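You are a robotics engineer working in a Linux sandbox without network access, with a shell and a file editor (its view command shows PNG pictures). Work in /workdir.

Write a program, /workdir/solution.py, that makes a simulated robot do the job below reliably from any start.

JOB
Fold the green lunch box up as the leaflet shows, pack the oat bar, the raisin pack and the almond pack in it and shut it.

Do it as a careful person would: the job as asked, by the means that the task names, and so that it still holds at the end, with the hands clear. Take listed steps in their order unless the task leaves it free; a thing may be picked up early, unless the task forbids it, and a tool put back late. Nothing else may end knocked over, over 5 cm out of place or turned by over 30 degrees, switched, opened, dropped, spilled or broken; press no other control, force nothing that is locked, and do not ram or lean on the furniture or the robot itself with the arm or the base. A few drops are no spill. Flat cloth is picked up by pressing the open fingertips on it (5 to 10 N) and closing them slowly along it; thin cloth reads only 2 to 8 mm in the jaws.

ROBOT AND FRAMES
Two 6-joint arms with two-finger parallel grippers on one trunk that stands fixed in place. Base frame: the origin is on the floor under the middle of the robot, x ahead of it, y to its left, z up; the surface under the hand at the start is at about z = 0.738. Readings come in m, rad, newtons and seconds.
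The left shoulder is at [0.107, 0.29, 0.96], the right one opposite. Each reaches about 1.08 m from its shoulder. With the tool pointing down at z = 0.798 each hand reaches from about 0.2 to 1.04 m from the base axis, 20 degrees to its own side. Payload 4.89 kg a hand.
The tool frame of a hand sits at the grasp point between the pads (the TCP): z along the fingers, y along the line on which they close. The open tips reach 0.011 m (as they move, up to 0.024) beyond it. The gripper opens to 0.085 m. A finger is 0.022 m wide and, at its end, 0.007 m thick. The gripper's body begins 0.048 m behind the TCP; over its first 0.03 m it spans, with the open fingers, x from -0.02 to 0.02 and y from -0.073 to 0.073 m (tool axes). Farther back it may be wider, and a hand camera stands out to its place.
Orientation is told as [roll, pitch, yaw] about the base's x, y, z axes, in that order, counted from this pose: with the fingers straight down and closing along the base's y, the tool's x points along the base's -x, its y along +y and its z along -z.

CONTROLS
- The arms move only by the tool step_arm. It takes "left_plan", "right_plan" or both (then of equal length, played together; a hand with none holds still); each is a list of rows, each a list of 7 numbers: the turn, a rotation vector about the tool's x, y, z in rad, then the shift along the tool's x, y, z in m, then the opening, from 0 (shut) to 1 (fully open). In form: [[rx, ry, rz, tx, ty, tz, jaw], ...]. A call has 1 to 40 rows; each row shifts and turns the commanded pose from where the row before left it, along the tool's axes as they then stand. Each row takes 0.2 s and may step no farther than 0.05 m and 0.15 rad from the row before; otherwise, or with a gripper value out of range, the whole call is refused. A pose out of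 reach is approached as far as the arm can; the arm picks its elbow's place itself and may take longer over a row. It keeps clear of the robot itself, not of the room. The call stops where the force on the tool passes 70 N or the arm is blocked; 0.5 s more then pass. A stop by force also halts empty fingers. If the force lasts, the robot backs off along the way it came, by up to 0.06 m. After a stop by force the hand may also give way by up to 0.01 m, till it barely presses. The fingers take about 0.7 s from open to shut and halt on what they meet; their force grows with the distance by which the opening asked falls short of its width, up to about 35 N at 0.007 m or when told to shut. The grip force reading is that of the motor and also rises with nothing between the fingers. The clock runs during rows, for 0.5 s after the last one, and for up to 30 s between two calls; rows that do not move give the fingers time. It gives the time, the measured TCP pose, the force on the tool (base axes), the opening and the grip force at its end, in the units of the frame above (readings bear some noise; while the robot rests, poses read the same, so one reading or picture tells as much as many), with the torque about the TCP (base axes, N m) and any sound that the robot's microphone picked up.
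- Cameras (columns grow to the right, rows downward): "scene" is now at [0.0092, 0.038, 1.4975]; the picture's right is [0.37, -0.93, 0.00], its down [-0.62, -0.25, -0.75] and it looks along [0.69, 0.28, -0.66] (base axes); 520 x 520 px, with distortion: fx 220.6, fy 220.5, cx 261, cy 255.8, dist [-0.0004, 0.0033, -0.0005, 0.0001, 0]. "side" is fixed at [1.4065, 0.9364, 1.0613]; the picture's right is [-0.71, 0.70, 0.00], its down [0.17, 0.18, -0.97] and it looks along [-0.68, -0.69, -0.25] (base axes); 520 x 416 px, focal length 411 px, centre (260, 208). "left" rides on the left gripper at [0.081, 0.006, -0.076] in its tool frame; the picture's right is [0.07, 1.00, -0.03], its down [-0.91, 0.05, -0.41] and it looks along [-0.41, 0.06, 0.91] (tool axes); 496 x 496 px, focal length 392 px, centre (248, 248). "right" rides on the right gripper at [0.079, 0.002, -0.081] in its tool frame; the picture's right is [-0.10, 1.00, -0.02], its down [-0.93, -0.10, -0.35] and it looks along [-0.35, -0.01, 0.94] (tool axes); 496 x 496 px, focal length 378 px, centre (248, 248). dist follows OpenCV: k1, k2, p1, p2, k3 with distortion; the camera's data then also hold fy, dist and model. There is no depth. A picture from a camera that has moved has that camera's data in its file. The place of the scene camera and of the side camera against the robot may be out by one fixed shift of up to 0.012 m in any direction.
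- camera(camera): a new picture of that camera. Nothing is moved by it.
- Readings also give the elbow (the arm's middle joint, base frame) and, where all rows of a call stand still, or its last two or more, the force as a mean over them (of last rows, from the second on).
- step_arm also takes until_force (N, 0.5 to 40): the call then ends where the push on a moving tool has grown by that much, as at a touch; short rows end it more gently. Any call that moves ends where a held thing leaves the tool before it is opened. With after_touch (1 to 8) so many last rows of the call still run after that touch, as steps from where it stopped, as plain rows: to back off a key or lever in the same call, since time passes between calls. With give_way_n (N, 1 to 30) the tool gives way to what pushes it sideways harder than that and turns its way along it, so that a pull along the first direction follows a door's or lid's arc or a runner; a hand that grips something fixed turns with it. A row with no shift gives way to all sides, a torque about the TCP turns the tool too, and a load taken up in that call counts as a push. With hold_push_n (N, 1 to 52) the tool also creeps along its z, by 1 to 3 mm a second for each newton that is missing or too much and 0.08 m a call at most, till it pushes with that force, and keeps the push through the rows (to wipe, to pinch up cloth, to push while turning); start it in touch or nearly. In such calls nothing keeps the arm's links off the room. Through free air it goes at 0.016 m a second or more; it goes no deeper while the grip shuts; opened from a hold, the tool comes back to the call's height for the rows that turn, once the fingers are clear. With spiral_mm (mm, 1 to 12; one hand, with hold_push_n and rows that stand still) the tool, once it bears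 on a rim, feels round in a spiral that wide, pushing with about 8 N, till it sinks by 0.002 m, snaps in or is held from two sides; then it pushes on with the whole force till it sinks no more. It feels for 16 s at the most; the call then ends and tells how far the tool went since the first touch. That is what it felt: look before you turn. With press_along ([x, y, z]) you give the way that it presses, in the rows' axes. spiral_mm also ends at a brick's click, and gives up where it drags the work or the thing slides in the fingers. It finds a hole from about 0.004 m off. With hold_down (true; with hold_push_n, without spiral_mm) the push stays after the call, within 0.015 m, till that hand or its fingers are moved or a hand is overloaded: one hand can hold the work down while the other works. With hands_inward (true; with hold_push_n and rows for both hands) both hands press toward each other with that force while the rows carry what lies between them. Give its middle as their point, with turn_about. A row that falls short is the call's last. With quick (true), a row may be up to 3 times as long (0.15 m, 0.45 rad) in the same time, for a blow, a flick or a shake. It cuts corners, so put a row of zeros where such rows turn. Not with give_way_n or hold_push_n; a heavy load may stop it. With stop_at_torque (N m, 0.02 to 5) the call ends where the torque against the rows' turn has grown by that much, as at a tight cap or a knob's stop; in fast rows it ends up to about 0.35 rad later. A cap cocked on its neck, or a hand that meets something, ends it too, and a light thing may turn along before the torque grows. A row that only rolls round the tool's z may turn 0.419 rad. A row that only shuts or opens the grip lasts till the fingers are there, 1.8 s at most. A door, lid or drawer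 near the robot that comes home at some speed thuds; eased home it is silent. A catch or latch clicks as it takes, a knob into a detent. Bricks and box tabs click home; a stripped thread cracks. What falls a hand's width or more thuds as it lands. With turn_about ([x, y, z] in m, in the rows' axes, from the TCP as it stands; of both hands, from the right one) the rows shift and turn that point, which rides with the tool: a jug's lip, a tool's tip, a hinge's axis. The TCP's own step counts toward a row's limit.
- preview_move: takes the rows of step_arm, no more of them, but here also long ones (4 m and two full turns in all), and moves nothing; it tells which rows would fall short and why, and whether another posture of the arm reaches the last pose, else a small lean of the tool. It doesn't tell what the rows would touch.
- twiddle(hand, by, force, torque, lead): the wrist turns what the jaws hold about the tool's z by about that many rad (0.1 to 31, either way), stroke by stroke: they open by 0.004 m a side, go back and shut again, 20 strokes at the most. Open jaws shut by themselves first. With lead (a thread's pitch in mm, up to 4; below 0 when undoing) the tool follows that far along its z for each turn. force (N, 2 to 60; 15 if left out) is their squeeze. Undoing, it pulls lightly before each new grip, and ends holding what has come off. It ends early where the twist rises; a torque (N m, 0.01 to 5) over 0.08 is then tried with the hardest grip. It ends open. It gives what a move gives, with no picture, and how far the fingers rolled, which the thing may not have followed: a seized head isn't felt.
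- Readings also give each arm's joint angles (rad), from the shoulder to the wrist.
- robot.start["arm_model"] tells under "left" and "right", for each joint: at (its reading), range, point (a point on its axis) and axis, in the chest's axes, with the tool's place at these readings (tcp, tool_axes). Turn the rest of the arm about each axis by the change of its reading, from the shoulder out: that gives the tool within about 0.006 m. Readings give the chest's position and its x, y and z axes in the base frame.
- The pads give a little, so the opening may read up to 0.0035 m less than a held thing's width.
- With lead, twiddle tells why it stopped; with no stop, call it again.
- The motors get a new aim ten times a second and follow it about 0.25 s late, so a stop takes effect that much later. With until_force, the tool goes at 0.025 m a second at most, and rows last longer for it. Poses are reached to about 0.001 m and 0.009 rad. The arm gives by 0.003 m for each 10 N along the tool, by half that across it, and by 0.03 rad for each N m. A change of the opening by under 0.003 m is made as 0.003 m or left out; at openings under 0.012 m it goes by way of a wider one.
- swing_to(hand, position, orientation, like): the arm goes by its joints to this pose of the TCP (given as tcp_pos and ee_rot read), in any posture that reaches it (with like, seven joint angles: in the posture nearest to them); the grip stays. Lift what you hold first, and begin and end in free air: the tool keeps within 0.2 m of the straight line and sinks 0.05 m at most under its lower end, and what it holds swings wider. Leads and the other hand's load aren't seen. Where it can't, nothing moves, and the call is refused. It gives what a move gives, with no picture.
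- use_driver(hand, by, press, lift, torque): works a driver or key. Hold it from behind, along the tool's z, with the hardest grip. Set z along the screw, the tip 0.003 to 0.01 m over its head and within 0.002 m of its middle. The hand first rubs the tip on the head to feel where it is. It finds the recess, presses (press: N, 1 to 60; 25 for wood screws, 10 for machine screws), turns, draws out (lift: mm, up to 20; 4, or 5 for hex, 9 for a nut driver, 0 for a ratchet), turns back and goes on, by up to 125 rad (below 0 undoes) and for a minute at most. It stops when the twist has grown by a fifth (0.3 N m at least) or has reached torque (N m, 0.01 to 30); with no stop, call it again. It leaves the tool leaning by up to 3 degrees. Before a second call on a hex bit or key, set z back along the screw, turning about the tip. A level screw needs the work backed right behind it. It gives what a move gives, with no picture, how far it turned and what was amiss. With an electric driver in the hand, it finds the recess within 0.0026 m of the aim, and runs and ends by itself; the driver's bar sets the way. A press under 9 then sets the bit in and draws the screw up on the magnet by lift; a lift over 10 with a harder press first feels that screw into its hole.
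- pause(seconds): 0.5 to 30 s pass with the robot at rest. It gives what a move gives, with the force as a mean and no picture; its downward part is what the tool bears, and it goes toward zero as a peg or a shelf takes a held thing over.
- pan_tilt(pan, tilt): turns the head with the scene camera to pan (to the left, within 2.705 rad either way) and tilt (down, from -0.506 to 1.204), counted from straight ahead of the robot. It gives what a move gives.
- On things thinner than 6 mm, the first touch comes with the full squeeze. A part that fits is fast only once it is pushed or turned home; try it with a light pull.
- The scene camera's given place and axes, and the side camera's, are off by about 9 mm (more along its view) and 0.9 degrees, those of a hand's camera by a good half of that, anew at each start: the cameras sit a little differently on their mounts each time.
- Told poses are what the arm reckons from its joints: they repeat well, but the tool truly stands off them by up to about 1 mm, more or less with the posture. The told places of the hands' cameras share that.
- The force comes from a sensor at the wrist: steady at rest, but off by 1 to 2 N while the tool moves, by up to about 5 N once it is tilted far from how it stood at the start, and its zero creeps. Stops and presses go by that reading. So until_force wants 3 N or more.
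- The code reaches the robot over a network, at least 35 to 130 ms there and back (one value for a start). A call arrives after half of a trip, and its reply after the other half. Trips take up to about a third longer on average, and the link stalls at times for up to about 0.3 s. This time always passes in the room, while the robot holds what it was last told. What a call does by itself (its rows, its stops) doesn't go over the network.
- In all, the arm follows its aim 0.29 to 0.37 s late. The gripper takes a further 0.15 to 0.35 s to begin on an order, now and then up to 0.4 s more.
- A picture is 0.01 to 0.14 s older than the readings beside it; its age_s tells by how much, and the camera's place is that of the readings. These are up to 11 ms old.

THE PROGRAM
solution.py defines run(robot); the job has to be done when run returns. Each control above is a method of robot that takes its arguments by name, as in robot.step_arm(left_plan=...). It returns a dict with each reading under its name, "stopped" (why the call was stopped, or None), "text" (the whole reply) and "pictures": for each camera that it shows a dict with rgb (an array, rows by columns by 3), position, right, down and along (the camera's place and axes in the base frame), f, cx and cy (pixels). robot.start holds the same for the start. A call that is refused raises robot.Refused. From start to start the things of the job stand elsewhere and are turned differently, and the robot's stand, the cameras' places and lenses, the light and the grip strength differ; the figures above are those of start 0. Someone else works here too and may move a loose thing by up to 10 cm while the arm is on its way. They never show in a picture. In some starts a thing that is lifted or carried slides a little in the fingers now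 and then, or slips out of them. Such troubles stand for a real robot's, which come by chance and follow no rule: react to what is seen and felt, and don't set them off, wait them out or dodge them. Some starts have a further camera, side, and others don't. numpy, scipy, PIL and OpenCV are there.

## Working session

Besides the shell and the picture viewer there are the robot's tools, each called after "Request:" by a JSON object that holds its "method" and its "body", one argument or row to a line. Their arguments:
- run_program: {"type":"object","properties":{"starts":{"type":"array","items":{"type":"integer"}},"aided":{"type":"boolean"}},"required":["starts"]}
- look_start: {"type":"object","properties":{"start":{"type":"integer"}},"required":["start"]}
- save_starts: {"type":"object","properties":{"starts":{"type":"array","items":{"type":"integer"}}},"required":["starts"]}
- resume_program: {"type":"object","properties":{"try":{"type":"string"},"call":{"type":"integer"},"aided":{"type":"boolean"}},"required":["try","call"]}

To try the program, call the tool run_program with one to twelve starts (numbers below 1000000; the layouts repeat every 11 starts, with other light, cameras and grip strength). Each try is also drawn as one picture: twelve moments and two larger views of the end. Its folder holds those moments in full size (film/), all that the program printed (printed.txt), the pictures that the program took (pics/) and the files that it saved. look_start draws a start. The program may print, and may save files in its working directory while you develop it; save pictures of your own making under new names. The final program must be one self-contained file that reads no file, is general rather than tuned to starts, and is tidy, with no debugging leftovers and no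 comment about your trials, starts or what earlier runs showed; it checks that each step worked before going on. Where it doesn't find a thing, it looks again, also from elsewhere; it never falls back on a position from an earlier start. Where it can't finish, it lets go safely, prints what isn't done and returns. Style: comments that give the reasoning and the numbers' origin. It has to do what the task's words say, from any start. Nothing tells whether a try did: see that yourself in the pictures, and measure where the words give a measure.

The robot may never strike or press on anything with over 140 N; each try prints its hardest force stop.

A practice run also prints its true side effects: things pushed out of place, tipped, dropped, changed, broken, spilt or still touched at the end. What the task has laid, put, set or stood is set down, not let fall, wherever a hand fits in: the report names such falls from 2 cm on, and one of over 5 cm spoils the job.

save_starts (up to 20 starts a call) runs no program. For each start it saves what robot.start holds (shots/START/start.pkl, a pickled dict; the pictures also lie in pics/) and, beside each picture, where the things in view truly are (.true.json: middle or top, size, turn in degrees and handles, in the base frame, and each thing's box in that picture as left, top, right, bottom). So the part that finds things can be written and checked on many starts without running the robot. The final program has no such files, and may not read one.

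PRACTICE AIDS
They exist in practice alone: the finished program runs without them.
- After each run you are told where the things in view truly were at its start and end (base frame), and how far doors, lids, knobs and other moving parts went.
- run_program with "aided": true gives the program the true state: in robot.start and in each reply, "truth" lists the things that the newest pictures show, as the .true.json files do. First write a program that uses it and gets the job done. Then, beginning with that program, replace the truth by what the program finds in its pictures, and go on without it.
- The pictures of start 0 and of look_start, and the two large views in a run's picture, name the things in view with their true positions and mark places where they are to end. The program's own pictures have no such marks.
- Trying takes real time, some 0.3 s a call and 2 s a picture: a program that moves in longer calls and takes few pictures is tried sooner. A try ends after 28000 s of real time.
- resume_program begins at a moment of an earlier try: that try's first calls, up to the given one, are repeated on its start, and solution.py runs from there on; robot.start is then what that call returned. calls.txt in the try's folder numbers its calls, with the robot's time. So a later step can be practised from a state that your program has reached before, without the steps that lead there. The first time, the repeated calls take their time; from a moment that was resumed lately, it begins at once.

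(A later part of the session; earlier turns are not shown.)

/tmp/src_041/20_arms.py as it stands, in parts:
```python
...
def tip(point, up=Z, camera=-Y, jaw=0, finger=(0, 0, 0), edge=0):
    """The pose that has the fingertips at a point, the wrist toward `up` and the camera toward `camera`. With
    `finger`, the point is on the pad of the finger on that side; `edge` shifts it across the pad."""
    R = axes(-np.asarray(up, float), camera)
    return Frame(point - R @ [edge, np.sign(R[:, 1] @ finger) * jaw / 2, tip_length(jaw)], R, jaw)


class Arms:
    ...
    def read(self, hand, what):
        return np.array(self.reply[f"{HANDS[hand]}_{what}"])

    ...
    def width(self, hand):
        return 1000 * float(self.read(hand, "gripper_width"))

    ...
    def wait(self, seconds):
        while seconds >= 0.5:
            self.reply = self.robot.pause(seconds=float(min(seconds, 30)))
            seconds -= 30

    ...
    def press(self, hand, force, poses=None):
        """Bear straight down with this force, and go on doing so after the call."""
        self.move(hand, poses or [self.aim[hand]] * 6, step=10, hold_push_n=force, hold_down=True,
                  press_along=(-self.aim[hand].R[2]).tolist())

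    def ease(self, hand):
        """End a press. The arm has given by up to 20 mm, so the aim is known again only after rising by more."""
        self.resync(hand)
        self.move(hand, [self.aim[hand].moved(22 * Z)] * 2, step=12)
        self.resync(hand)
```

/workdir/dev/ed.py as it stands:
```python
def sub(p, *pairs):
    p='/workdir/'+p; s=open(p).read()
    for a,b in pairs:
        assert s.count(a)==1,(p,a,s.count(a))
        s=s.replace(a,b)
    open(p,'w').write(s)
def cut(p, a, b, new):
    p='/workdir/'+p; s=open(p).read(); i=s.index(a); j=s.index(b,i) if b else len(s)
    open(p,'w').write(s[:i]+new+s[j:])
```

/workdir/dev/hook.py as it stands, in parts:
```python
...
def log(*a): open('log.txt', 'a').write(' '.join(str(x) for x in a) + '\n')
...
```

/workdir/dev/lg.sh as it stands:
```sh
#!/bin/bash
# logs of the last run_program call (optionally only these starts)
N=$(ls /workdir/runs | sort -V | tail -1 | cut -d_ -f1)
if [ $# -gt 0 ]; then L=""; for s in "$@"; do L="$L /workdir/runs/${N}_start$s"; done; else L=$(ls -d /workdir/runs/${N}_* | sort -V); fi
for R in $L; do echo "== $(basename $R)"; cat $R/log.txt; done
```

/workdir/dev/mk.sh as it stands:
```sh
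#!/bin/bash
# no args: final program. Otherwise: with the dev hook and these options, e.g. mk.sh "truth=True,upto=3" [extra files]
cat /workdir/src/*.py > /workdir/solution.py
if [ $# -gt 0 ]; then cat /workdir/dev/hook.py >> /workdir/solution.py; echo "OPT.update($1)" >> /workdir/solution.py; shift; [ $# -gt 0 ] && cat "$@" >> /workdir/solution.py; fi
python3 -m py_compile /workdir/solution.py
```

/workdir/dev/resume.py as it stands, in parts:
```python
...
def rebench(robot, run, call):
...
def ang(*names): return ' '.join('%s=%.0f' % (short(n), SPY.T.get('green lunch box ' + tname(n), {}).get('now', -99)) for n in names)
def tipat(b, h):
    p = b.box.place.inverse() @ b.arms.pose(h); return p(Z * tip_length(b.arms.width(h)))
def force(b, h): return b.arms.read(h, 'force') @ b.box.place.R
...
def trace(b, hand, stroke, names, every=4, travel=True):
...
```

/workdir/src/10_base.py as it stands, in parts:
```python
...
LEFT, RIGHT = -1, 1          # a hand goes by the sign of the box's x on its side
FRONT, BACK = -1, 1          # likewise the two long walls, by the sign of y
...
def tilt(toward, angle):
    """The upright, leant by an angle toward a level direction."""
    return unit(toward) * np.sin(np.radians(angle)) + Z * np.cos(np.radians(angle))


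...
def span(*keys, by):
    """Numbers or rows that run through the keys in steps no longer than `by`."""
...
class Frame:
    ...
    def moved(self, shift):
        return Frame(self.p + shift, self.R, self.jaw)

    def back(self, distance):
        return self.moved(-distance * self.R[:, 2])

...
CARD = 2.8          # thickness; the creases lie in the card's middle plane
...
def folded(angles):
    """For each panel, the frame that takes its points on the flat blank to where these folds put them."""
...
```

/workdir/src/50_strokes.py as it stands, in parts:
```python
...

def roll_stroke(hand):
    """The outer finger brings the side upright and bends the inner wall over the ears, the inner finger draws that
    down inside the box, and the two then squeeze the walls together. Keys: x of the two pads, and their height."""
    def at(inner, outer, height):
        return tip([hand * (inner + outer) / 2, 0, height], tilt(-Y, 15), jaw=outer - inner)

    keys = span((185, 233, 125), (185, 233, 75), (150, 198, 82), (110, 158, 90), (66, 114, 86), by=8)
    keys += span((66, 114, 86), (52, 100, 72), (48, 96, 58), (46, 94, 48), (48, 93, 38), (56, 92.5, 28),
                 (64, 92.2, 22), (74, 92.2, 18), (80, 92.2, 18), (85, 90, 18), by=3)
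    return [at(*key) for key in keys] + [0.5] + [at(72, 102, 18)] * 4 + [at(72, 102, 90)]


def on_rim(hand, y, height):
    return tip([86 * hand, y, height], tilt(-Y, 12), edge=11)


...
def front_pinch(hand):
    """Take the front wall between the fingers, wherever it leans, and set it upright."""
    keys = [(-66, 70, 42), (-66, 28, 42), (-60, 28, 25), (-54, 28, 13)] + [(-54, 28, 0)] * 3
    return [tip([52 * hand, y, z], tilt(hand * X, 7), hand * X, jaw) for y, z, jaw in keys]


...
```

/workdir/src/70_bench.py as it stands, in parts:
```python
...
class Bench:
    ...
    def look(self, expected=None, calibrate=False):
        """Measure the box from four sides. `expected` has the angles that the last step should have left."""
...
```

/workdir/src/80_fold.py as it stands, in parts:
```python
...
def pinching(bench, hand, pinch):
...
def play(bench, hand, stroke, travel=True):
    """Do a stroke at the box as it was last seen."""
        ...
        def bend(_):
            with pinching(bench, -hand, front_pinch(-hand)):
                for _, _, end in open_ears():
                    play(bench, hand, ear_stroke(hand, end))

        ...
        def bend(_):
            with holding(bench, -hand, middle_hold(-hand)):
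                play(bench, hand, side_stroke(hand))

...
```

```bash
cd /workdir
python3 - <<'EOF'
exec(open('/workdir/dev/ed.py').read())
sub('src/50_strokes.py',('''def roll_stroke(hand):''','''def draw_stroke(hand, start):
    """A crease stays anywhere within 10 degrees of its set, and folding the ears leaves the back wall leaning out.
    A fingertip that bears on the top edge of its ear (2 mm of give, 4 N) draws it upright."""
    def at(angle):
        point = folded({("wall", BACK): angle, ("ear", hand, BACK): 90})["ear", hand, BACK]([110 * hand, 106, CARD / 2])
        return tip([*point[:2], max(point[2] - 2, 50.5)], tilt(-Y, 28), edge=11)

    drag = [at(angle) for angle in span(start, 100, by=4)]
    return [drag[0].back(50), drag[0].moved(8 * Z)] + drag[:1] * 2 + drag + [drag[-1].back(80)]


def roll_stroke(hand):'''))
EOF
cat > /tmp/x.py <<'EOF'
def run(robot):
    b = rebench(robot, '044_start4', 367); hand = RIGHT
    N = [('wall', FRONT), ('wall', BACK), ('ear', hand, FRONT), ('ear', hand, BACK)] + [(n, hand) for n in ('outer', 'rim', 'inner')]
    with pinching(b, -hand, front_pinch(-hand)):
        trace(b, hand, draw_stroke(hand, b.box.angles['wall', BACK]), N[:4], 5)
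        trace(b, hand, roll_stroke(hand), N, lambda i: 18 if i == 0 else 6)
        trace(b, hand, [on_rim(hand, -10, 90)] * 3 + [on_rim(hand, -10, 66)], N, 9, False)
EOF
dev/mk.sh "truth=False" dev/resume.py /tmp/x.py
```

```text
(no output)
```

Request:
{"method": "resume_program", "body": {
  "try": "044_start4",
  "call": 367,
  "aided": true
}}

```text
start 4: the program ran to its end; ended at 1033 s after 27 calls; force stops 0; side effects: none; picture: runs/050_start4/film.png
truly, at the start (base frame, m): green lunch box middle [0.739, 0.381, 0.739], turned -141.0 degrees; oat bar middle [0.623, 0.13, 0.745], turned -39.0 degrees; green lunch box inside top [0.741, 0.378, 0.74], turned -141.0 degrees; raisin pack middle [1.096, 0.502, 0.746], turned 5.0 degrees; almond pack middle [0.843, 0.581, 0.745], turned 169.0 degrees; green lunch box right front ear middle [0.602, 0.373, 0.739], turned to 0.0 degrees (shut 90.0, open 0.0); green lunch box right inner wall middle [0.6, 0.267, 0.739], turned to -0.0 degrees (shut 90.0, open 0.0); green lunch box right wall top middle [0.623, 0.287, 0.739], turned to -0.0 degrees (shut 90.0, open 0.0); green lunch box front wall middle [0.687, 0.444, 0.739], turned to -0.0 degrees (shut 90.0, open 0.0); green lunch box right outer wall middle [0.647, 0.306, 0.739], turned to 0.0 degrees (shut 90.0, open 0.0); green lunch box right back ear middle [0.704, 0.249, 0.739], turned to -0.0 degrees (shut 90.0, open 0.0); green lunch box right lid wing middle [0.765, 0.192, 0.739], turned to 0.0 degrees (shut 90.0, open 0.0)
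truly, at the end (base frame, m): green lunch box middle [0.538, 0.062, 0.739], turned -122.0 degrees; oat bar middle [0.692, -0.224, 0.745], turned -30.0 degrees; green lunch box inside top [0.541, 0.06, 0.74], turned -122.0 degrees; raisin pack middle [1.096, 0.502, 0.746], turned 5.0 degrees; almond pack middle [0.824, 0.6, 0.745], turned 150.0 degrees; green lunch box left front ear middle [0.556, 0.154, 0.767], turned to 89.7 degrees (shut 90.0, open 0.0); green lunch box left lid wing middle [0.638, 0.117, 0.847], turned to 0.2 degrees (shut 90.0, open 0.0); green lunch box tuck flap middle [0.576, 0.038, 0.92], turned to 23.8 degrees (shut 90.0, open 0.0); green lunch box front wall middle [0.49, 0.092, 0.766], turned to 84.2 degrees (shut 90.0, open 0.0); green lunch box left inner wall middle [0.62, 0.193, 0.799], turned to 5.1 degrees (shut 90.0, open 0.0); green lunch box lid middle [0.586, 0.032, 0.846], turned to 4.8 degrees (shut 90.0, open 0.0); green lunch box left wall top middle [0.611, 0.179, 0.773], turned to 16.9 degrees (shut 90.0, open 0.0); green lunch box left outer wall middle [0.598, 0.158, 0.755], turned to 35.3 degrees (shut 90.0, open 0.0); green lunch box left back ear middle [0.612, 0.12, 0.766], turned to 87.7 degrees (shut 90.0, open 0.0); green lunch box back wall middle [0.585, 0.033, 0.766], turned to 86.2 degrees (shut 90.0, open 0.0); green lunch box right front ear middle [0.463, 0.005, 0.767], turned to 88.9 degrees (shut 90.0, open 0.0)
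truly, parts that move: green lunch box right front ear turns from 90 (shut) to 0 (open) degrees: 0 at the start, -12.2 to 142.6 on the way, 88.9 at the end; green lunch box right inner wall turns from 90 (shut) to 0 (open) degrees: -0 at the start, -0 to 131.7 on the way, 73.8 at the end; green lunch box right wall top turns from 90 (shut) to 0 (open) degrees: -0 at the start, -0 to 58.3 on the way, 28.8 at the end; green lunch box front wall turns from 90 (shut) to 0 (open) degrees: -0 at the start, -0 to 140.6 on the way, 84.2 at the end; green lunch box right outer wall turns from 90 (shut) to 0 (open) degrees: 0 at the start, 0 to 90.6 on the way, 51.5 at the end; green lunch box right back ear turns from 90 (shut) to 0 (open) degrees: -0 at the start, -25.1 to 140.3 on the way, 87.3 at the end; green lunch box right lid wing turns from 90 (shut) to 0 (open) degrees: 0 at the start, 0 to 0.1 on the way, 0.1 at the end; green lunch box back wall turns from 90 (shut) to 0 (open) degrees: -0 at the start, -0 to 146.7 on the way, 86.2 at the end
```

```bash
cd /workdir && dev/lg.sh
```

```text
== 050_start4
5 [89. 58. 62.] [-1.  -0.4  3.9] fw=90 bw=73 rfe=90 rbe=85 -2,1
10 [89. 41. 57.] [-0.5  2.4  4.7] fw=90 bw=73 rfe=90 rbe=85 -1,-0
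13 [ 89.  -4. 126.] [-0.8  0.4  0.3] fw=90 bw=73 rfe=90 rbe=85 -2,1
18 [136.   1.  92.] [ 1.  -0.4  2.9] fw=90 bw=87 rfe=90 rbe=87 row=47 rwt=20 riw=50 -2,1
24 [93.  0. 87.] [-0.1 -0.8  1.8] fw=90 bw=87 rfe=90 rbe=88 row=79 rwt=18 riw=53 -2,1
30 [78.  1. 74.] [-0.  -0.9  3.4] fw=90 bw=87 rfe=90 rbe=89 row=88 rwt=20 riw=64 -2,1
36 [74.  1. 57.] [0.4 0.7 2.4] fw=90 bw=87 rfe=90 rbe=90 row=90 rwt=20 riw=84 -2,1
42 [73.  1. 42.] [-0.2 -0.4  2.3] fw=90 bw=87 rfe=90 rbe=90 row=90 rwt=20 riw=103 -2,1
48 [77.  2. 27.] [-1.3 -0.6  2.4] fw=90 bw=87 rfe=89 rbe=89 row=89 rwt=18 riw=128 -1,1
54 [83.  1. 20.] [2.1 1.4 4.6] fw=90 bw=87 rfe=90 rbe=90 row=90 rwt=35 riw=130 1,-0
58 [88.  1. 19.] [0.1 0.9 1.2] fw=90 bw=87 rfe=90 rbe=90 row=91 rwt=55 riw=124 -0,-1
w [2.2 1.6 1.1] fw=90 bw=87 rfe=90 rbe=90 row=90 rwt=58 riw=121
63 [87.  0. 90.] [-0.3  0.1  0.5] fw=90 bw=87 rfe=89 rbe=87 row=52 rwt=28 riw=74 0,1
4 [86.  1. 69.] [-0.7  0.2  1.6] fw=90 bw=87 rfe=89 rbe=87 row=52 rwt=29 riw=83 0,1
```

```bash
cd /workdir
cat > /tmp/x.py <<'EOF'
def run(robot):
    b = rebench(robot, '044_start4', 367)
    for hand in (RIGHT, LEFT):
        N = [(n, hand) for n in ('outer', 'rim', 'inner')]
        with pinching(b, -hand, front_pinch(-hand)):
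            play(b, hand, draw_stroke(hand, b.box.angles['wall', BACK]))
            st = roll_stroke(hand)
            play(b, hand, st[:42]); log(ang(*N))
            trace(b, hand, st[42:59], N, 6, False); log('w', b.arms.width(hand), b.arms.read(hand, 'grasp_force'))
            trace(b, hand, [st[57].moved(-d * Z) for d in range(2, 26, 2)], N, 3, False)
            trace(b, hand, [st[57].moved(-8 * Z)] + st[59:], N, 9, False)
        b.look({n: 90 for n in N})
EOF
dev/mk.sh "truth=False" dev/resume.py /tmp/x.py
```

```text
(no output)
```

Request:
{"method": "resume_program", "body": {
  "try": "044_start4",
  "call": 367,
  "aided": true
}}

```text
start 4: the program ran to its end; ended at 1112 s after 60 calls; force stops 0; side effects: none; picture: runs/051_start4/film.png
truly, at the start (base frame, m): green lunch box middle [0.739, 0.381, 0.739], turned -141.0 degrees; oat bar middle [0.623, 0.13, 0.745], turned -39.0 degrees; green lunch box inside top [0.741, 0.378, 0.74], turned -141.0 degrees; raisin pack middle [1.096, 0.502, 0.746], turned 5.0 degrees; almond pack middle [0.843, 0.581, 0.745], turned 169.0 degrees; green lunch box right front ear middle [0.602, 0.373, 0.739], turned to 0.0 degrees (shut 90.0, open 0.0); green lunch box right inner wall middle [0.6, 0.267, 0.739], turned to -0.0 degrees (shut 90.0, open 0.0); green lunch box right wall top middle [0.623, 0.287, 0.739], turned to -0.0 degrees (shut 90.0, open 0.0); green lunch box front wall middle [0.687, 0.444, 0.739], turned to -0.0 degrees (shut 90.0, open 0.0); green lunch box right outer wall middle [0.647, 0.306, 0.739], turned to 0.0 degrees (shut 90.0, open 0.0); green lunch box right back ear middle [0.704, 0.249, 0.739], turned to -0.0 degrees (shut 90.0, open 0.0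); green lunch box right lid wing middle [0.765, 0.192, 0.739], turned to 0.0 degrees (shut 90.0, open 0.0)
truly, at the end (base frame, m): green lunch box middle [0.537, 0.062, 0.739], turned -122.0 degrees; oat bar middle [0.692, -0.224, 0.745], turned -30.0 degrees; green lunch box inside top [0.54, 0.06, 0.74], turned -122.0 degrees; raisin pack middle [1.096, 0.502, 0.746], turned 5.0 degrees; almond pack middle [0.824, 0.6, 0.745], turned 150.0 degrees; green lunch box tuck flap middle [0.576, 0.037, 0.92], turned to 24.1 degrees (shut 90.0, open 0.0); green lunch box right lid wing middle [0.532, -0.053, 0.847], turned to 0.1 degrees (shut 90.0, open 0.0); green lunch box left lid wing middle [0.638, 0.116, 0.847], turned to 0.2 degrees (shut 90.0, open 0.0); green lunch box lid middle [0.585, 0.031, 0.846], turned to 4.7 degrees (shut 90.0, open 0.0); green lunch box left inner wall middle [0.589, 0.145, 0.8], turned to 45.8 degrees (shut 90.0, open 0.0); green lunch box right inner wall middle [0.483, -0.023, 0.798], turned to 73.0 degrees (shut 90.0, open 0.0); green lunch box right wall top middle [0.47, -0.044, 0.785], turned to 33.7 degrees (shut 90.0, open 0.0); green lunch box left wall top middle [0.603, 0.167, 0.785], turned to 56.5 degrees (shut 90.0, open 0.0); green lunch box right back ear middle [0.517, -0.03, 0.766], turned to 87.3 degrees (shut 90.0, open 0.0); green lunch box left back ear middle [0.611, 0.119, 0.766], turned to 87.7 degrees (shut 90.0, open 0.0); green lunch box back wall middle [0.584, 0.032, 0.766], turned to 85.9 degrees (shut 90.0, open 0.0)
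truly, parts that move: green lunch box right front ear turns from 90 (shut) to 0 (open) degrees: 0 at the start, 0 to 90.2 on the way, 88.9 at the end; green lunch box right inner wall turns from 90 (shut) to 0 (open) degrees: -0 at the start, -0 to 131.2 on the way, 73 at the end; green lunch box right wall top turns from 90 (shut) to 0 (open) degrees: -0 at the start, -0 to 61.1 on the way, 33.7 at the end; green lunch box front wall turns from 90 (shut) to 0 (open) degrees: -0 at the start, -0 to 90.1 on the way, 84.2 at the end; green lunch box right outer wall turns from 90 (shut) to 0 (open) degrees: 0 at the start, 0 to 90.5 on the way, 51.6 at the end; green lunch box right back ear turns from 90 (shut) to 0 (open) degrees: -0 at the start, -0 to 90 on the way, 87.3 at the end; green lunch box right lid wing turns from 90 (shut) to 0 (open) degrees: 0 at the start, 0 to 0.1 on the way, 0.1 at the end; green lunch box tuck flap turns from 90 (shut) to 0 (open) degrees: 25.7 at the start, 24.1 to 25.7 on the way, 24.1 at the end
```

```bash
cd /workdir && dev/lg.sh
```

```text
== 051_start4
row=90 rwt=19 riw=104
6 [77.  2. 27.] [-1.5 -0.7  2.4] row=88 rwt=18 riw=127 -2,1
12 [83.  2. 20.] [-5.  -1.2  2.3] row=90 rwt=34 riw=131 -1,0
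16 [88.  1. 18.] [1.3 1.7 1.5] row=90 rwt=55 riw=122 -0,-1
w [3.1 2.5 1.6] row=90 rwt=58 riw=122
w 9.2 16.9
3 [88.  1. 18.] [ 6.4  1.6 15.2] row=90 rwt=59 riw=120 -0,-1
6 [87.  1. 16.] [ 9.6  0.9 26.1] row=90 rwt=60 riw=119 -0,-1
9 [87.  0.  9.] [ 8.   0.8 22. ] row=90 rwt=61 riw=119 -1,-1
12 [87.  0.  5.] [ 7.3 -0.4 27.8] row=90 rwt=61 riw=118 -1,-1
6 [87. -0. 90.] [-0.2  0.1  0.6] row=52 rwt=34 riw=73 1,-0
32 fit4 q0.95 mv 1,1,-1 err 1,1,-1 bw=86/86 row=53/52 rwt=55/34 riw=74/73
low=90 lwt=99 liw=16
6 [-75.   2.  28.] [-2.4 -0.3  5.2] low=90 lwt=99 liw=42 1,-1
12 [-81.   2.  24.] [ 1.1  0.3 12.1] low=89 lwt=95 liw=66 1,-1
16 [-84.   3.  24.] [ 7.4 -0.3 13.2] low=89 lwt=88 liw=77 -1,-1
w [ 7.   0.1 13.7] low=89 lwt=87 liw=78
w 19.099999999999998 20.2
3 [-84.   3.  24.] [ 6.4 -2.1 26.6] low=89 lwt=87 liw=78 -1,-1
6 [-84.   3.  23.] [ 7.9 -5.3 39.7] low=89 lwt=87 liw=78 -1,-1
9 [-83.   3.  20.] [ 9.4 -4.2 44.5] low=89 lwt=86 liw=78 -1,-1
12 [-83.   4.  16.] [11.  -4.5 48.8] low=89 lwt=86 liw=78 -1,-1
6 [-86.   1.  91.] [-0.7  0.7  0.3] low=52 lwt=56 liw=46 -1,-1
60 fit4 q0.95 mv -0,-0,0 err 0,0,-1 low=52/52 lwt=68/56 liw=76/46
```

```bash
cd /workdir
python3 - <<'EOF'
exec(open('/workdir/dev/ed.py').read())
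cut('src/50_strokes.py','def roll_stroke(hand):','def on_rim(','''def iron_stroke(hand):
    """Of the rim's two creases, the one that gave first would take all of the bend. So the side is pushed upright
    and over the ears, and the fingertips' ends then bear on the ridge (14 mm of give, 28 N), which breaks the other."""
    def at(x, z):
        return tip([hand * x, -20, z], (0.27 * hand, -0.2, 1), hand * X, edge=-11)

    return ([at(*key) for key in span((190, 115), (190, 80), (84, 80), by=12)]
            + [at(*key) for key in span((84, 80), (72, 70), (70, 64), (68, 50), by=3)] + [0.5, at(70, 66), at(80, 130)])


def roll_stroke(hand):
    """The outer finger brings the side upright, the inner one swings the inner wall down into the box, and the two
    squeeze the walls together. The tabs scrape over the floor, so they squeeze at the very bottom, where they have
    the most lever. Keys: x and z of the outer pad's end, the hand's outward lean, the jaws."""
    def at(x, z, lean, jaw):
        up = tilt(hand * X, lean) - 0.27 * Y
        return tip([hand * x, -5, z], up, jaw=jaw, finger=hand * X)

    keys = span((175, 65, 45, 85), (140, 30, 45, 85), (115, 40, 45, 85), (93, 48, 45, 85), (93, 48, 45, 55),
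                (93, 48, 0, 46), by=5)
    keys += span((93, 48, 0, 46), (93, 28, 0, 43), (93, 16, 0, 37), (92.5, 8, 0, 34), (92.2, 8, 0, 13), by=3)
    return [at(*key) for key in keys] + [at(87.5, 8, 0, 0)] * 4 + [1] + [at(102, 8, 0, 30)] * 4 + [at(102, 90, 0, 30)]


''')
EOF
cat dev/ed.py; cat > /tmp/x.py <<'EOF'
def run(robot):
    b = rebench(robot, '044_start4', 367)
    for hand in (RIGHT, LEFT):
        N = [(n, hand) for n in ('outer', 'rim', 'inner')]
        with pinching(b, -hand, front_pinch(-hand)):
            if hand == RIGHT: play(b, hand, draw_stroke(hand, b.box.angles['wall', BACK]))
            trace(b, hand, iron_stroke(hand), N, lambda i: 13 if i == 0 else 4)
            trace(b, hand, roll_stroke(hand), N, lambda i: 18 if i == 0 else 8); log('w', b.arms.width(hand))
            trace(b, hand, [on_rim(hand, -10, 90)] * 3 + [on_rim(hand, -10, z) for z in range(66, 47, -2)], N, 20, False)
        b.look({n: 90 for n in N})
EOF
dev/mk.sh "truth=False" dev/resume.py /tmp/x.py
```

```text
def sub(p, *pairs):
    p='/workdir/'+p; s=open(p).read()
    for a,b in pairs:
        assert s.count(a)==1,(p,a,s.count(a))
        s=s.replace(a,b)
    open(p,'w').write(s)
def cut(p, a, b, new):
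    p='/workdir/'+p; s=open(p).read(); i=s.index(a); j=s.index(b,i) if b else len(s)
    open(p,'w').write(s[:i]+new+s[j:])
```

Request:
{"method": "resume_program", "body": {
  "try": "044_start4",
  "call": 367,
  "aided": true
}}

```text
start 4: the program ran to its end; ended at 1136 s after 69 calls; force stops 0; side effects: none; picture: runs/052_start4/film.png
truly, at the start (base frame, m): green lunch box middle [0.739, 0.381, 0.739], turned -141.0 degrees; oat bar middle [0.623, 0.13, 0.745], turned -39.0 degrees; green lunch box inside top [0.741, 0.378, 0.74], turned -141.0 degrees; raisin pack middle [1.096, 0.502, 0.746], turned 5.0 degrees; almond pack middle [0.843, 0.581, 0.745], turned 169.0 degrees; green lunch box right front ear middle [0.602, 0.373, 0.739], turned to 0.0 degrees (shut 90.0, open 0.0); green lunch box right inner wall middle [0.6, 0.267, 0.739], turned to -0.0 degrees (shut 90.0, open 0.0); green lunch box right wall top middle [0.623, 0.287, 0.739], turned to -0.0 degrees (shut 90.0, open 0.0); green lunch box front wall middle [0.687, 0.444, 0.739], turned to -0.0 degrees (shut 90.0, open 0.0); green lunch box right outer wall middle [0.647, 0.306, 0.739], turned to 0.0 degrees (shut 90.0, open 0.0); green lunch box right back ear middle [0.704, 0.249, 0.739], turned to -0.0 degrees (shut 90.0, open 0.0); green lunch box right lid wing middle [0.765, 0.192, 0.739], turned to 0.0 degrees (shut 90.0, open 0.0)
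truly, at the end (base frame, m): green lunch box middle [0.54, 0.063, 0.739], turned -122.0 degrees; oat bar middle [0.692, -0.224, 0.745], turned -30.0 degrees; green lunch box inside top [0.543, 0.061, 0.74], turned -122.0 degrees; raisin pack middle [1.096, 0.502, 0.746], turned 5.0 degrees; almond pack middle [0.824, 0.6, 0.745], turned 150.0 degrees; green lunch box tuck flap middle [0.573, 0.042, 0.919], turned to 24.1 degrees (shut 90.0, open 0.0); green lunch box right lid wing middle [0.532, -0.049, 0.847], turned to 0.1 degrees (shut 90.0, open 0.0); green lunch box left lid wing middle [0.637, 0.119, 0.847], turned to 0.2 degrees (shut 90.0, open 0.0); green lunch box lid middle [0.585, 0.035, 0.846], turned to 4.8 degrees (shut 90.0, open 0.0); green lunch box left inner wall middle [0.596, 0.152, 0.8], turned to 68.5 degrees (shut 90.0, open 0.0); green lunch box right wall top middle [0.493, -0.011, 0.794], turned to 84.6 degrees (shut 90.0, open 0.0); green lunch box left wall top middle [0.608, 0.171, 0.783], turned to 33.3 degrees (shut 90.0, open 0.0); green lunch box right back ear middle [0.52, -0.028, 0.765], turned to 89.4 degrees (shut 90.0, open 0.0); green lunch box left back ear middle [0.613, 0.121, 0.765], turned to 86.9 degrees (shut 90.0, open 0.0); green lunch box right inner wall middle [0.495, -0.008, 0.767], turned to 94.6 degrees (shut 90.0, open 0.0); green lunch box right outer wall middle [0.491, -0.014, 0.766], turned to 89.5 degrees (shut 90.0, open 0.0)
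truly, parts that move: green lunch box right front ear turns from 90 (shut) to 0 (open) degrees: 0 at the start, 0 to 90.2 on the way, 89.5 at the end; green lunch box right inner wall turns from 90 (shut) to 0 (open) degrees: -0 at the start, -0 to 109.2 on the way, 94.6 at the end; green lunch box right wall top turns from 90 (shut) to 0 (open) degrees: -0 at the start, -0 to 98.5 on the way, 84.6 at the end; green lunch box front wall turns from 90 (shut) to 0 (open) degrees: -0 at the start, -0 to 89.9 on the way, 89.9 at the end; green lunch box right outer wall turns from 90 (shut) to 0 (open) degrees: 0 at the start, 0 to 90.5 on the way, 89.5 at the end; green lunch box right back ear turns from 90 (shut) to 0 (open) degrees: -0 at the start, -0 to 90.1 on the way, 89.4 at the end; green lunch box right lid wing turns from 90 (shut) to 0 (open) degrees: 0 at the start, 0 to 0.1 on the way, 0.1 at the end; green lunch box tuck flap turns from 90 (shut) to 0 (open) degrees: 25.7 at the start, 24.1 to 25.7 on the way, 24.1 at the end
```

```bash
cd /workdir && dev/lg.sh
```

```text
== 052_start4
13 [ 96. -19.  77.] [1.  0.8 1.7] row=87 rwt=9 riw=18 -1,-0
17 [ 87. -19.  71.] [2.5 0.7 4.4] row=90 rwt=18 riw=30 -2,1
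21 [ 80. -19.  64.] [ 0.3  0.9 12. ] row=90 rwt=46 riw=30 -2,1
25 [ 79. -19.  60.] [ 2.5 -0.4 28.9] row=90 rwt=79 riw=18 -2,1
w [ 2.1 -0.9 29. ] row=90 rwt=80 riw=17
27 [ 92. -19. 127.] [-0.4  0.2  0.6] row=90 rwt=42 riw=17 -1,-0
18 [65. -4. 78.] [0.8 1.7 0.9] row=85 rwt=42 riw=17 -1,-0
26 [74. -4. 63.] [0.1 1.3 2. ] row=86 rwt=54 riw=20 -1,-0
34 [73. -4. 49.] [-0.   0.4  1.7] row=86 rwt=83 riw=31 -1,-0
42 [74. -4. 26.] [-1.  -0.5  3.1] row=90 rwt=98 riw=40 -1,-0
50 [79. -4.  9.] [-4.8 -0.6  3.1] row=90 rwt=98 riw=61 -0,-1
58 [88. -3.  9.] [-6.9 -0.4  5.2] row=90 rwt=71 riw=109 -1,0
59 [88. -3.  9.] [-6.6 -0.7  5.8] row=90 rwt=71 riw=109 -1,0
w [-6.6 -0.1  5.4] row=90 rwt=71 riw=109
64 [89. -4. 90.] [-0.1  0.   0.2] row=90 rwt=77 riw=102 -1,-0
w 30.4
   >> 28 ['heard: click, click']
13 [86.  2. 60.] [-0.3 -0.7 23.2] row=90 rwt=85 riw=96 -1,-0
37 fit4 q0.95 mv -1,1,-0 err 1,1,-0 bw=88/88 row=90/90 rwt=98/85 riw=90/95
13 [-96. -19.  78.] [-1.7  0.7  0.4] low=86 lwt=22 liw=6 -0,2
17 [-87. -19.  71.] [-2.4  0.6  3.3] low=90 lwt=34 liw=11 0,1
21 [-81. -19.  62.] [ 0.4 -0.5  9.9] low=90 lwt=66 liw=10 0,1
25 [-81. -19.  60.] [-0.3 -6.2 32.1] low=89 lwt=82 liw=6 0,1
w [-0.1 -6.4 32.6] low=89 lwt=82 liw=6
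27 [-91. -19. 128.] [0.3 0.5 0.5] low=89 lwt=43 liw=5 -0,2
18 [-65.  -4.  78.] [-1.2  1.6  0.3] low=86 lwt=43 liw=5 0,1
26 [-77.  -5.  66.] [-4.1  2.   1.3] low=76 lwt=62 liw=12 0,1
34 [-73.  -4.  49.] [-2.7  0.4  0.9] low=82 lwt=10 liw=102 -1,1
42 [-75.  -4.  25.] [-0.6  0.1  0.8] low=85 lwt=22 liw=115 -1,1
50 [-80.  -4.   8.] [ 0.7 -0.2  1.2] low=88 lwt=52 liw=107 -1,1
58 [-89.  -4.   8.] [2.8 0.4 0.6] low=90 lwt=59 liw=120 -2,1
59 [-89.  -4.   8.] [2.8 0.4 0.5] low=90 lwt=59 liw=120 -2,1
w [2.9 0.2 0.5] low=90 lwt=59 liw=120
64 [-89.  -4.  90.] [-0.4  0.7  0.4] low=52 lwt=33 liw=69 -1,1
w 30.4
13 [-88.   2.  59.] [ 0.1 -3.1 20.1] low=48 lwt=40 liw=83 -1,1
69 fit4 q0.94 mv -1,2,-0 err 0,1,-0 lfe=96/89 low=48/48 lwt=66/33 liw=73/68 rfe=99/90
```

```bash
cd /workdir && python3 - <<'EOF'
exec(open('/workdir/dev/ed.py').read())
cut('src/50_strokes.py','    keys = span((175, 65','    keys += span((93, 48, 0','''    keys = span((205, 110, 35, 46), (205, 42, 35, 46), (130, 42, 35, 46), by=15)
    keys += span((120, 42, 35, 46), (92.5, 46, 35, 46), (93, 48, 0, 46), by=5)
''')
s=open('/tmp/x.py').read()
s=s.replace("trace(b, hand, iron_stroke(hand), N, lambda i: 13 if i == 0 else 4)","play(b, hand, iron_stroke(hand)); log(ang(*N))").replace("18 if i == 0 else 8","12 if i == 0 else 8").replace("N, 20, False)","N, 20, False)\n            for F in (30, 45): b.arms.press(hand, F); b.arms.wait(3); log(F, tipat(b, hand), force(b, hand), ang(*N))\n            b.arms.ease(hand)")
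open('/tmp/x.py','w').write(s)
EOF
dev/mk.sh "truth=False" dev/resume.py /tmp/x.py
```

```text
(no output)
```

Request:
{"method": "resume_program", "body": {
  "try": "044_start4",
  "call": 367,
  "aided": true
}}

```text
start 4: the program ran to its end; ended at 1152 s after 73 calls; force stops 0; side effects: none; picture: runs/053_start4/film.png
truly, at the start (base frame, m): green lunch box middle [0.739, 0.381, 0.739], turned -141.0 degrees; oat bar middle [0.623, 0.13, 0.745], turned -39.0 degrees; green lunch box inside top [0.741, 0.378, 0.74], turned -141.0 degrees; raisin pack middle [1.096, 0.502, 0.746], turned 5.0 degrees; almond pack middle [0.843, 0.581, 0.745], turned 169.0 degrees; green lunch box right front ear middle [0.602, 0.373, 0.739], turned to 0.0 degrees (shut 90.0, open 0.0); green lunch box right inner wall middle [0.6, 0.267, 0.739], turned to -0.0 degrees (shut 90.0, open 0.0); green lunch box right wall top middle [0.623, 0.287, 0.739], turned to -0.0 degrees (shut 90.0, open 0.0); green lunch box front wall middle [0.687, 0.444, 0.739], turned to -0.0 degrees (shut 90.0, open 0.0); green lunch box right outer wall middle [0.647, 0.306, 0.739], turned to 0.0 degrees (shut 90.0, open 0.0); green lunch box right back ear middle [0.704, 0.249, 0.739], turned to -0.0 degrees (shut 90.0, open 0.0); green lunch box right lid wing middle [0.765, 0.192, 0.739], turned to 0.0 degrees (shut 90.0, open 0.0)
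truly, at the end (base frame, m): green lunch box middle [0.538, 0.063, 0.739], turned -123.0 degrees; oat bar middle [0.692, -0.224, 0.745], turned -30.0 degrees; green lunch box inside top [0.542, 0.061, 0.74], turned -123.0 degrees; raisin pack middle [1.096, 0.502, 0.746], turned 5.0 degrees; almond pack middle [0.824, 0.6, 0.745], turned 150.0 degrees; green lunch box tuck flap middle [0.569, 0.043, 0.919], turned to 23.6 degrees (shut 90.0, open 0.0); green lunch box left lid wing middle [0.635, 0.119, 0.847], turned to 0.2 degrees (shut 90.0, open 0.0); green lunch box right lid wing middle [0.528, -0.048, 0.847], turned to 0.1 degrees (shut 90.0, open 0.0); green lunch box lid middle [0.581, 0.036, 0.846], turned to 4.4 degrees (shut 90.0, open 0.0); green lunch box left wall top middle [0.585, 0.137, 0.793], turned to 95.0 degrees (shut 90.0, open 0.0); green lunch box right wall top middle [0.491, -0.011, 0.793], turned to 92.8 degrees (shut 90.0, open 0.0); green lunch box right back ear middle [0.517, -0.027, 0.765], turned to 89.5 degrees (shut 90.0, open 0.0); green lunch box left outer wall middle [0.587, 0.14, 0.766], turned to 89.5 degrees (shut 90.0, open 0.0); green lunch box right outer wall middle [0.489, -0.014, 0.766], turned to 89.5 degrees (shut 90.0, open 0.0); green lunch box left inner wall middle [0.584, 0.134, 0.766], turned to 85.3 degrees (shut 90.0, open 0.0); green lunch box right inner wall middle [0.493, -0.008, 0.766], turned to 86.5 degrees (shut 90.0, open 0.0)
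truly, parts that move: green lunch box right front ear turns from 90 (shut) to 0 (open) degrees: 0 at the start, 0 to 90.2 on the way, 89.5 at the end; green lunch box right inner wall turns from 90 (shut) to 0 (open) degrees: -0 at the start, -0 to 108.7 on the way, 86.5 at the end; green lunch box right wall top turns from 90 (shut) to 0 (open) degrees: -0 at the start, -0 to 98.6 on the way, 92.8 at the end; green lunch box front wall turns from 90 (shut) to 0 (open) degrees: -0 at the start, -0 to 90.2 on the way, 90 at the end; green lunch box right outer wall turns from 90 (shut) to 0 (open) degrees: 0 at the start, 0 to 90.5 on the way, 89.5 at the end; green lunch box right back ear turns from 90 (shut) to 0 (open) degrees: -0 at the start, -0 to 90.1 on the way, 89.5 at the end; green lunch box right lid wing turns from 90 (shut) to 0 (open) degrees: 0 at the start, 0 to 0.1 on the way, 0.1 at the end; green lunch box tuck flap turns from 90 (shut) to 0 (open) degrees: 25.7 at the start, 23.6 to 25.7 on the way, 23.6 at the end
```

```bash
cd /workdir && dev/lg.sh
```

```text
== 053_start4
row=90 rwt=42 riw=17
12 [103.  -4.  55.] [0.5 1.3 2.2] row=80 rwt=57 riw=20 -2,1
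20 [73. -4. 57.] [0.1 1.1 2.4] row=90 rwt=62 riw=22 -2,1
28 [72. -4. 43.] [-0.2  0.2  3.1] row=90 rwt=87 riw=30 -2,1
36 [75. -4. 20.] [-1.8  0.4  1.6] row=90 rwt=99 riw=47 -2,1
44 [82. -5.  8.] [0.5 0.4 0.7] row=89 rwt=81 riw=86 -1,0
51 [87. -5.  9.] [-0.7 -0.2  5.1] row=90 rwt=72 riw=109 -1,0
w [-3.   0.   1.8] row=90 rwt=72 riw=108
56 [88. -5. 90.] [-0.6 -0.2  0.7] row=90 rwt=77 riw=102 -1,0
w 30.4
   >> 25 ['heard: click, click']
13 [85.  1. 60.] [ 3.1 -2.4 22.9] row=90 rwt=91 riw=89 -1,0
30 [84.8  0.8 59.4] [ 3.5 -0.7 31.5] row=90 rwt=94 riw=86
45 [84.7  0.7 59.2] [ 7.  -1.2 45.3] row=90 rwt=94 riw=86
39 fit4 q0.95 mv -0,1,-1 err 0,1,-1 bw=88/88 rfe=102/90 row=91/90 rwt=94/93 riw=94/86
low=89 lwt=43 liw=5
12 [-101.   -4.   55.] [-0.5  0.9  2.6] low=87 lwt=56 liw=6 -0,-1
20 [-72.  -4.  57.] [-0.9  0.5  2.4] low=90 lwt=72 liw=10 -0,-1
28 [-71.  -4.  43.] [-0.5  1.   2.8] low=90 lwt=99 liw=14 -0,-1
36 [-74.  -4.  20.] [0.4 0.9 2.7] low=90 lwt=99 liw=44 -0,-1
44 [-81.  -5.   8.] [-0.1  0.9  0.4] low=89 lwt=81 liw=85 -0,-1
51 [-88.  -5.   8.] [1.  2.1 3.6] low=90 lwt=71 liw=109 -0,-1
w [0.6 1.7 4.1] low=90 lwt=72 liw=109
56 [-87.  -5.  90.] [-0.6  0.4  0.2] low=90 lwt=78 liw=102 -0,-1
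w 30.4
   >> 59 ['heard: click, click']
13 [-86.   1.  60.] [ 1.3 -4.1 23.2] low=90 lwt=85 liw=94 -0,-1
30 [-85.8   1.4  59.1] [ 1.7 -4.9 29.7] low=90 lwt=95 liw=85
45 [-86.    1.8  59. ] [ 3.9 -6.6 46.5] low=90 lwt=95 liw=85
73 fit4 q0.95 mv 0,0,-0 err 0,1,0 low=90/90 lwt=96/95 liw=91/85 rfe=99/90
```

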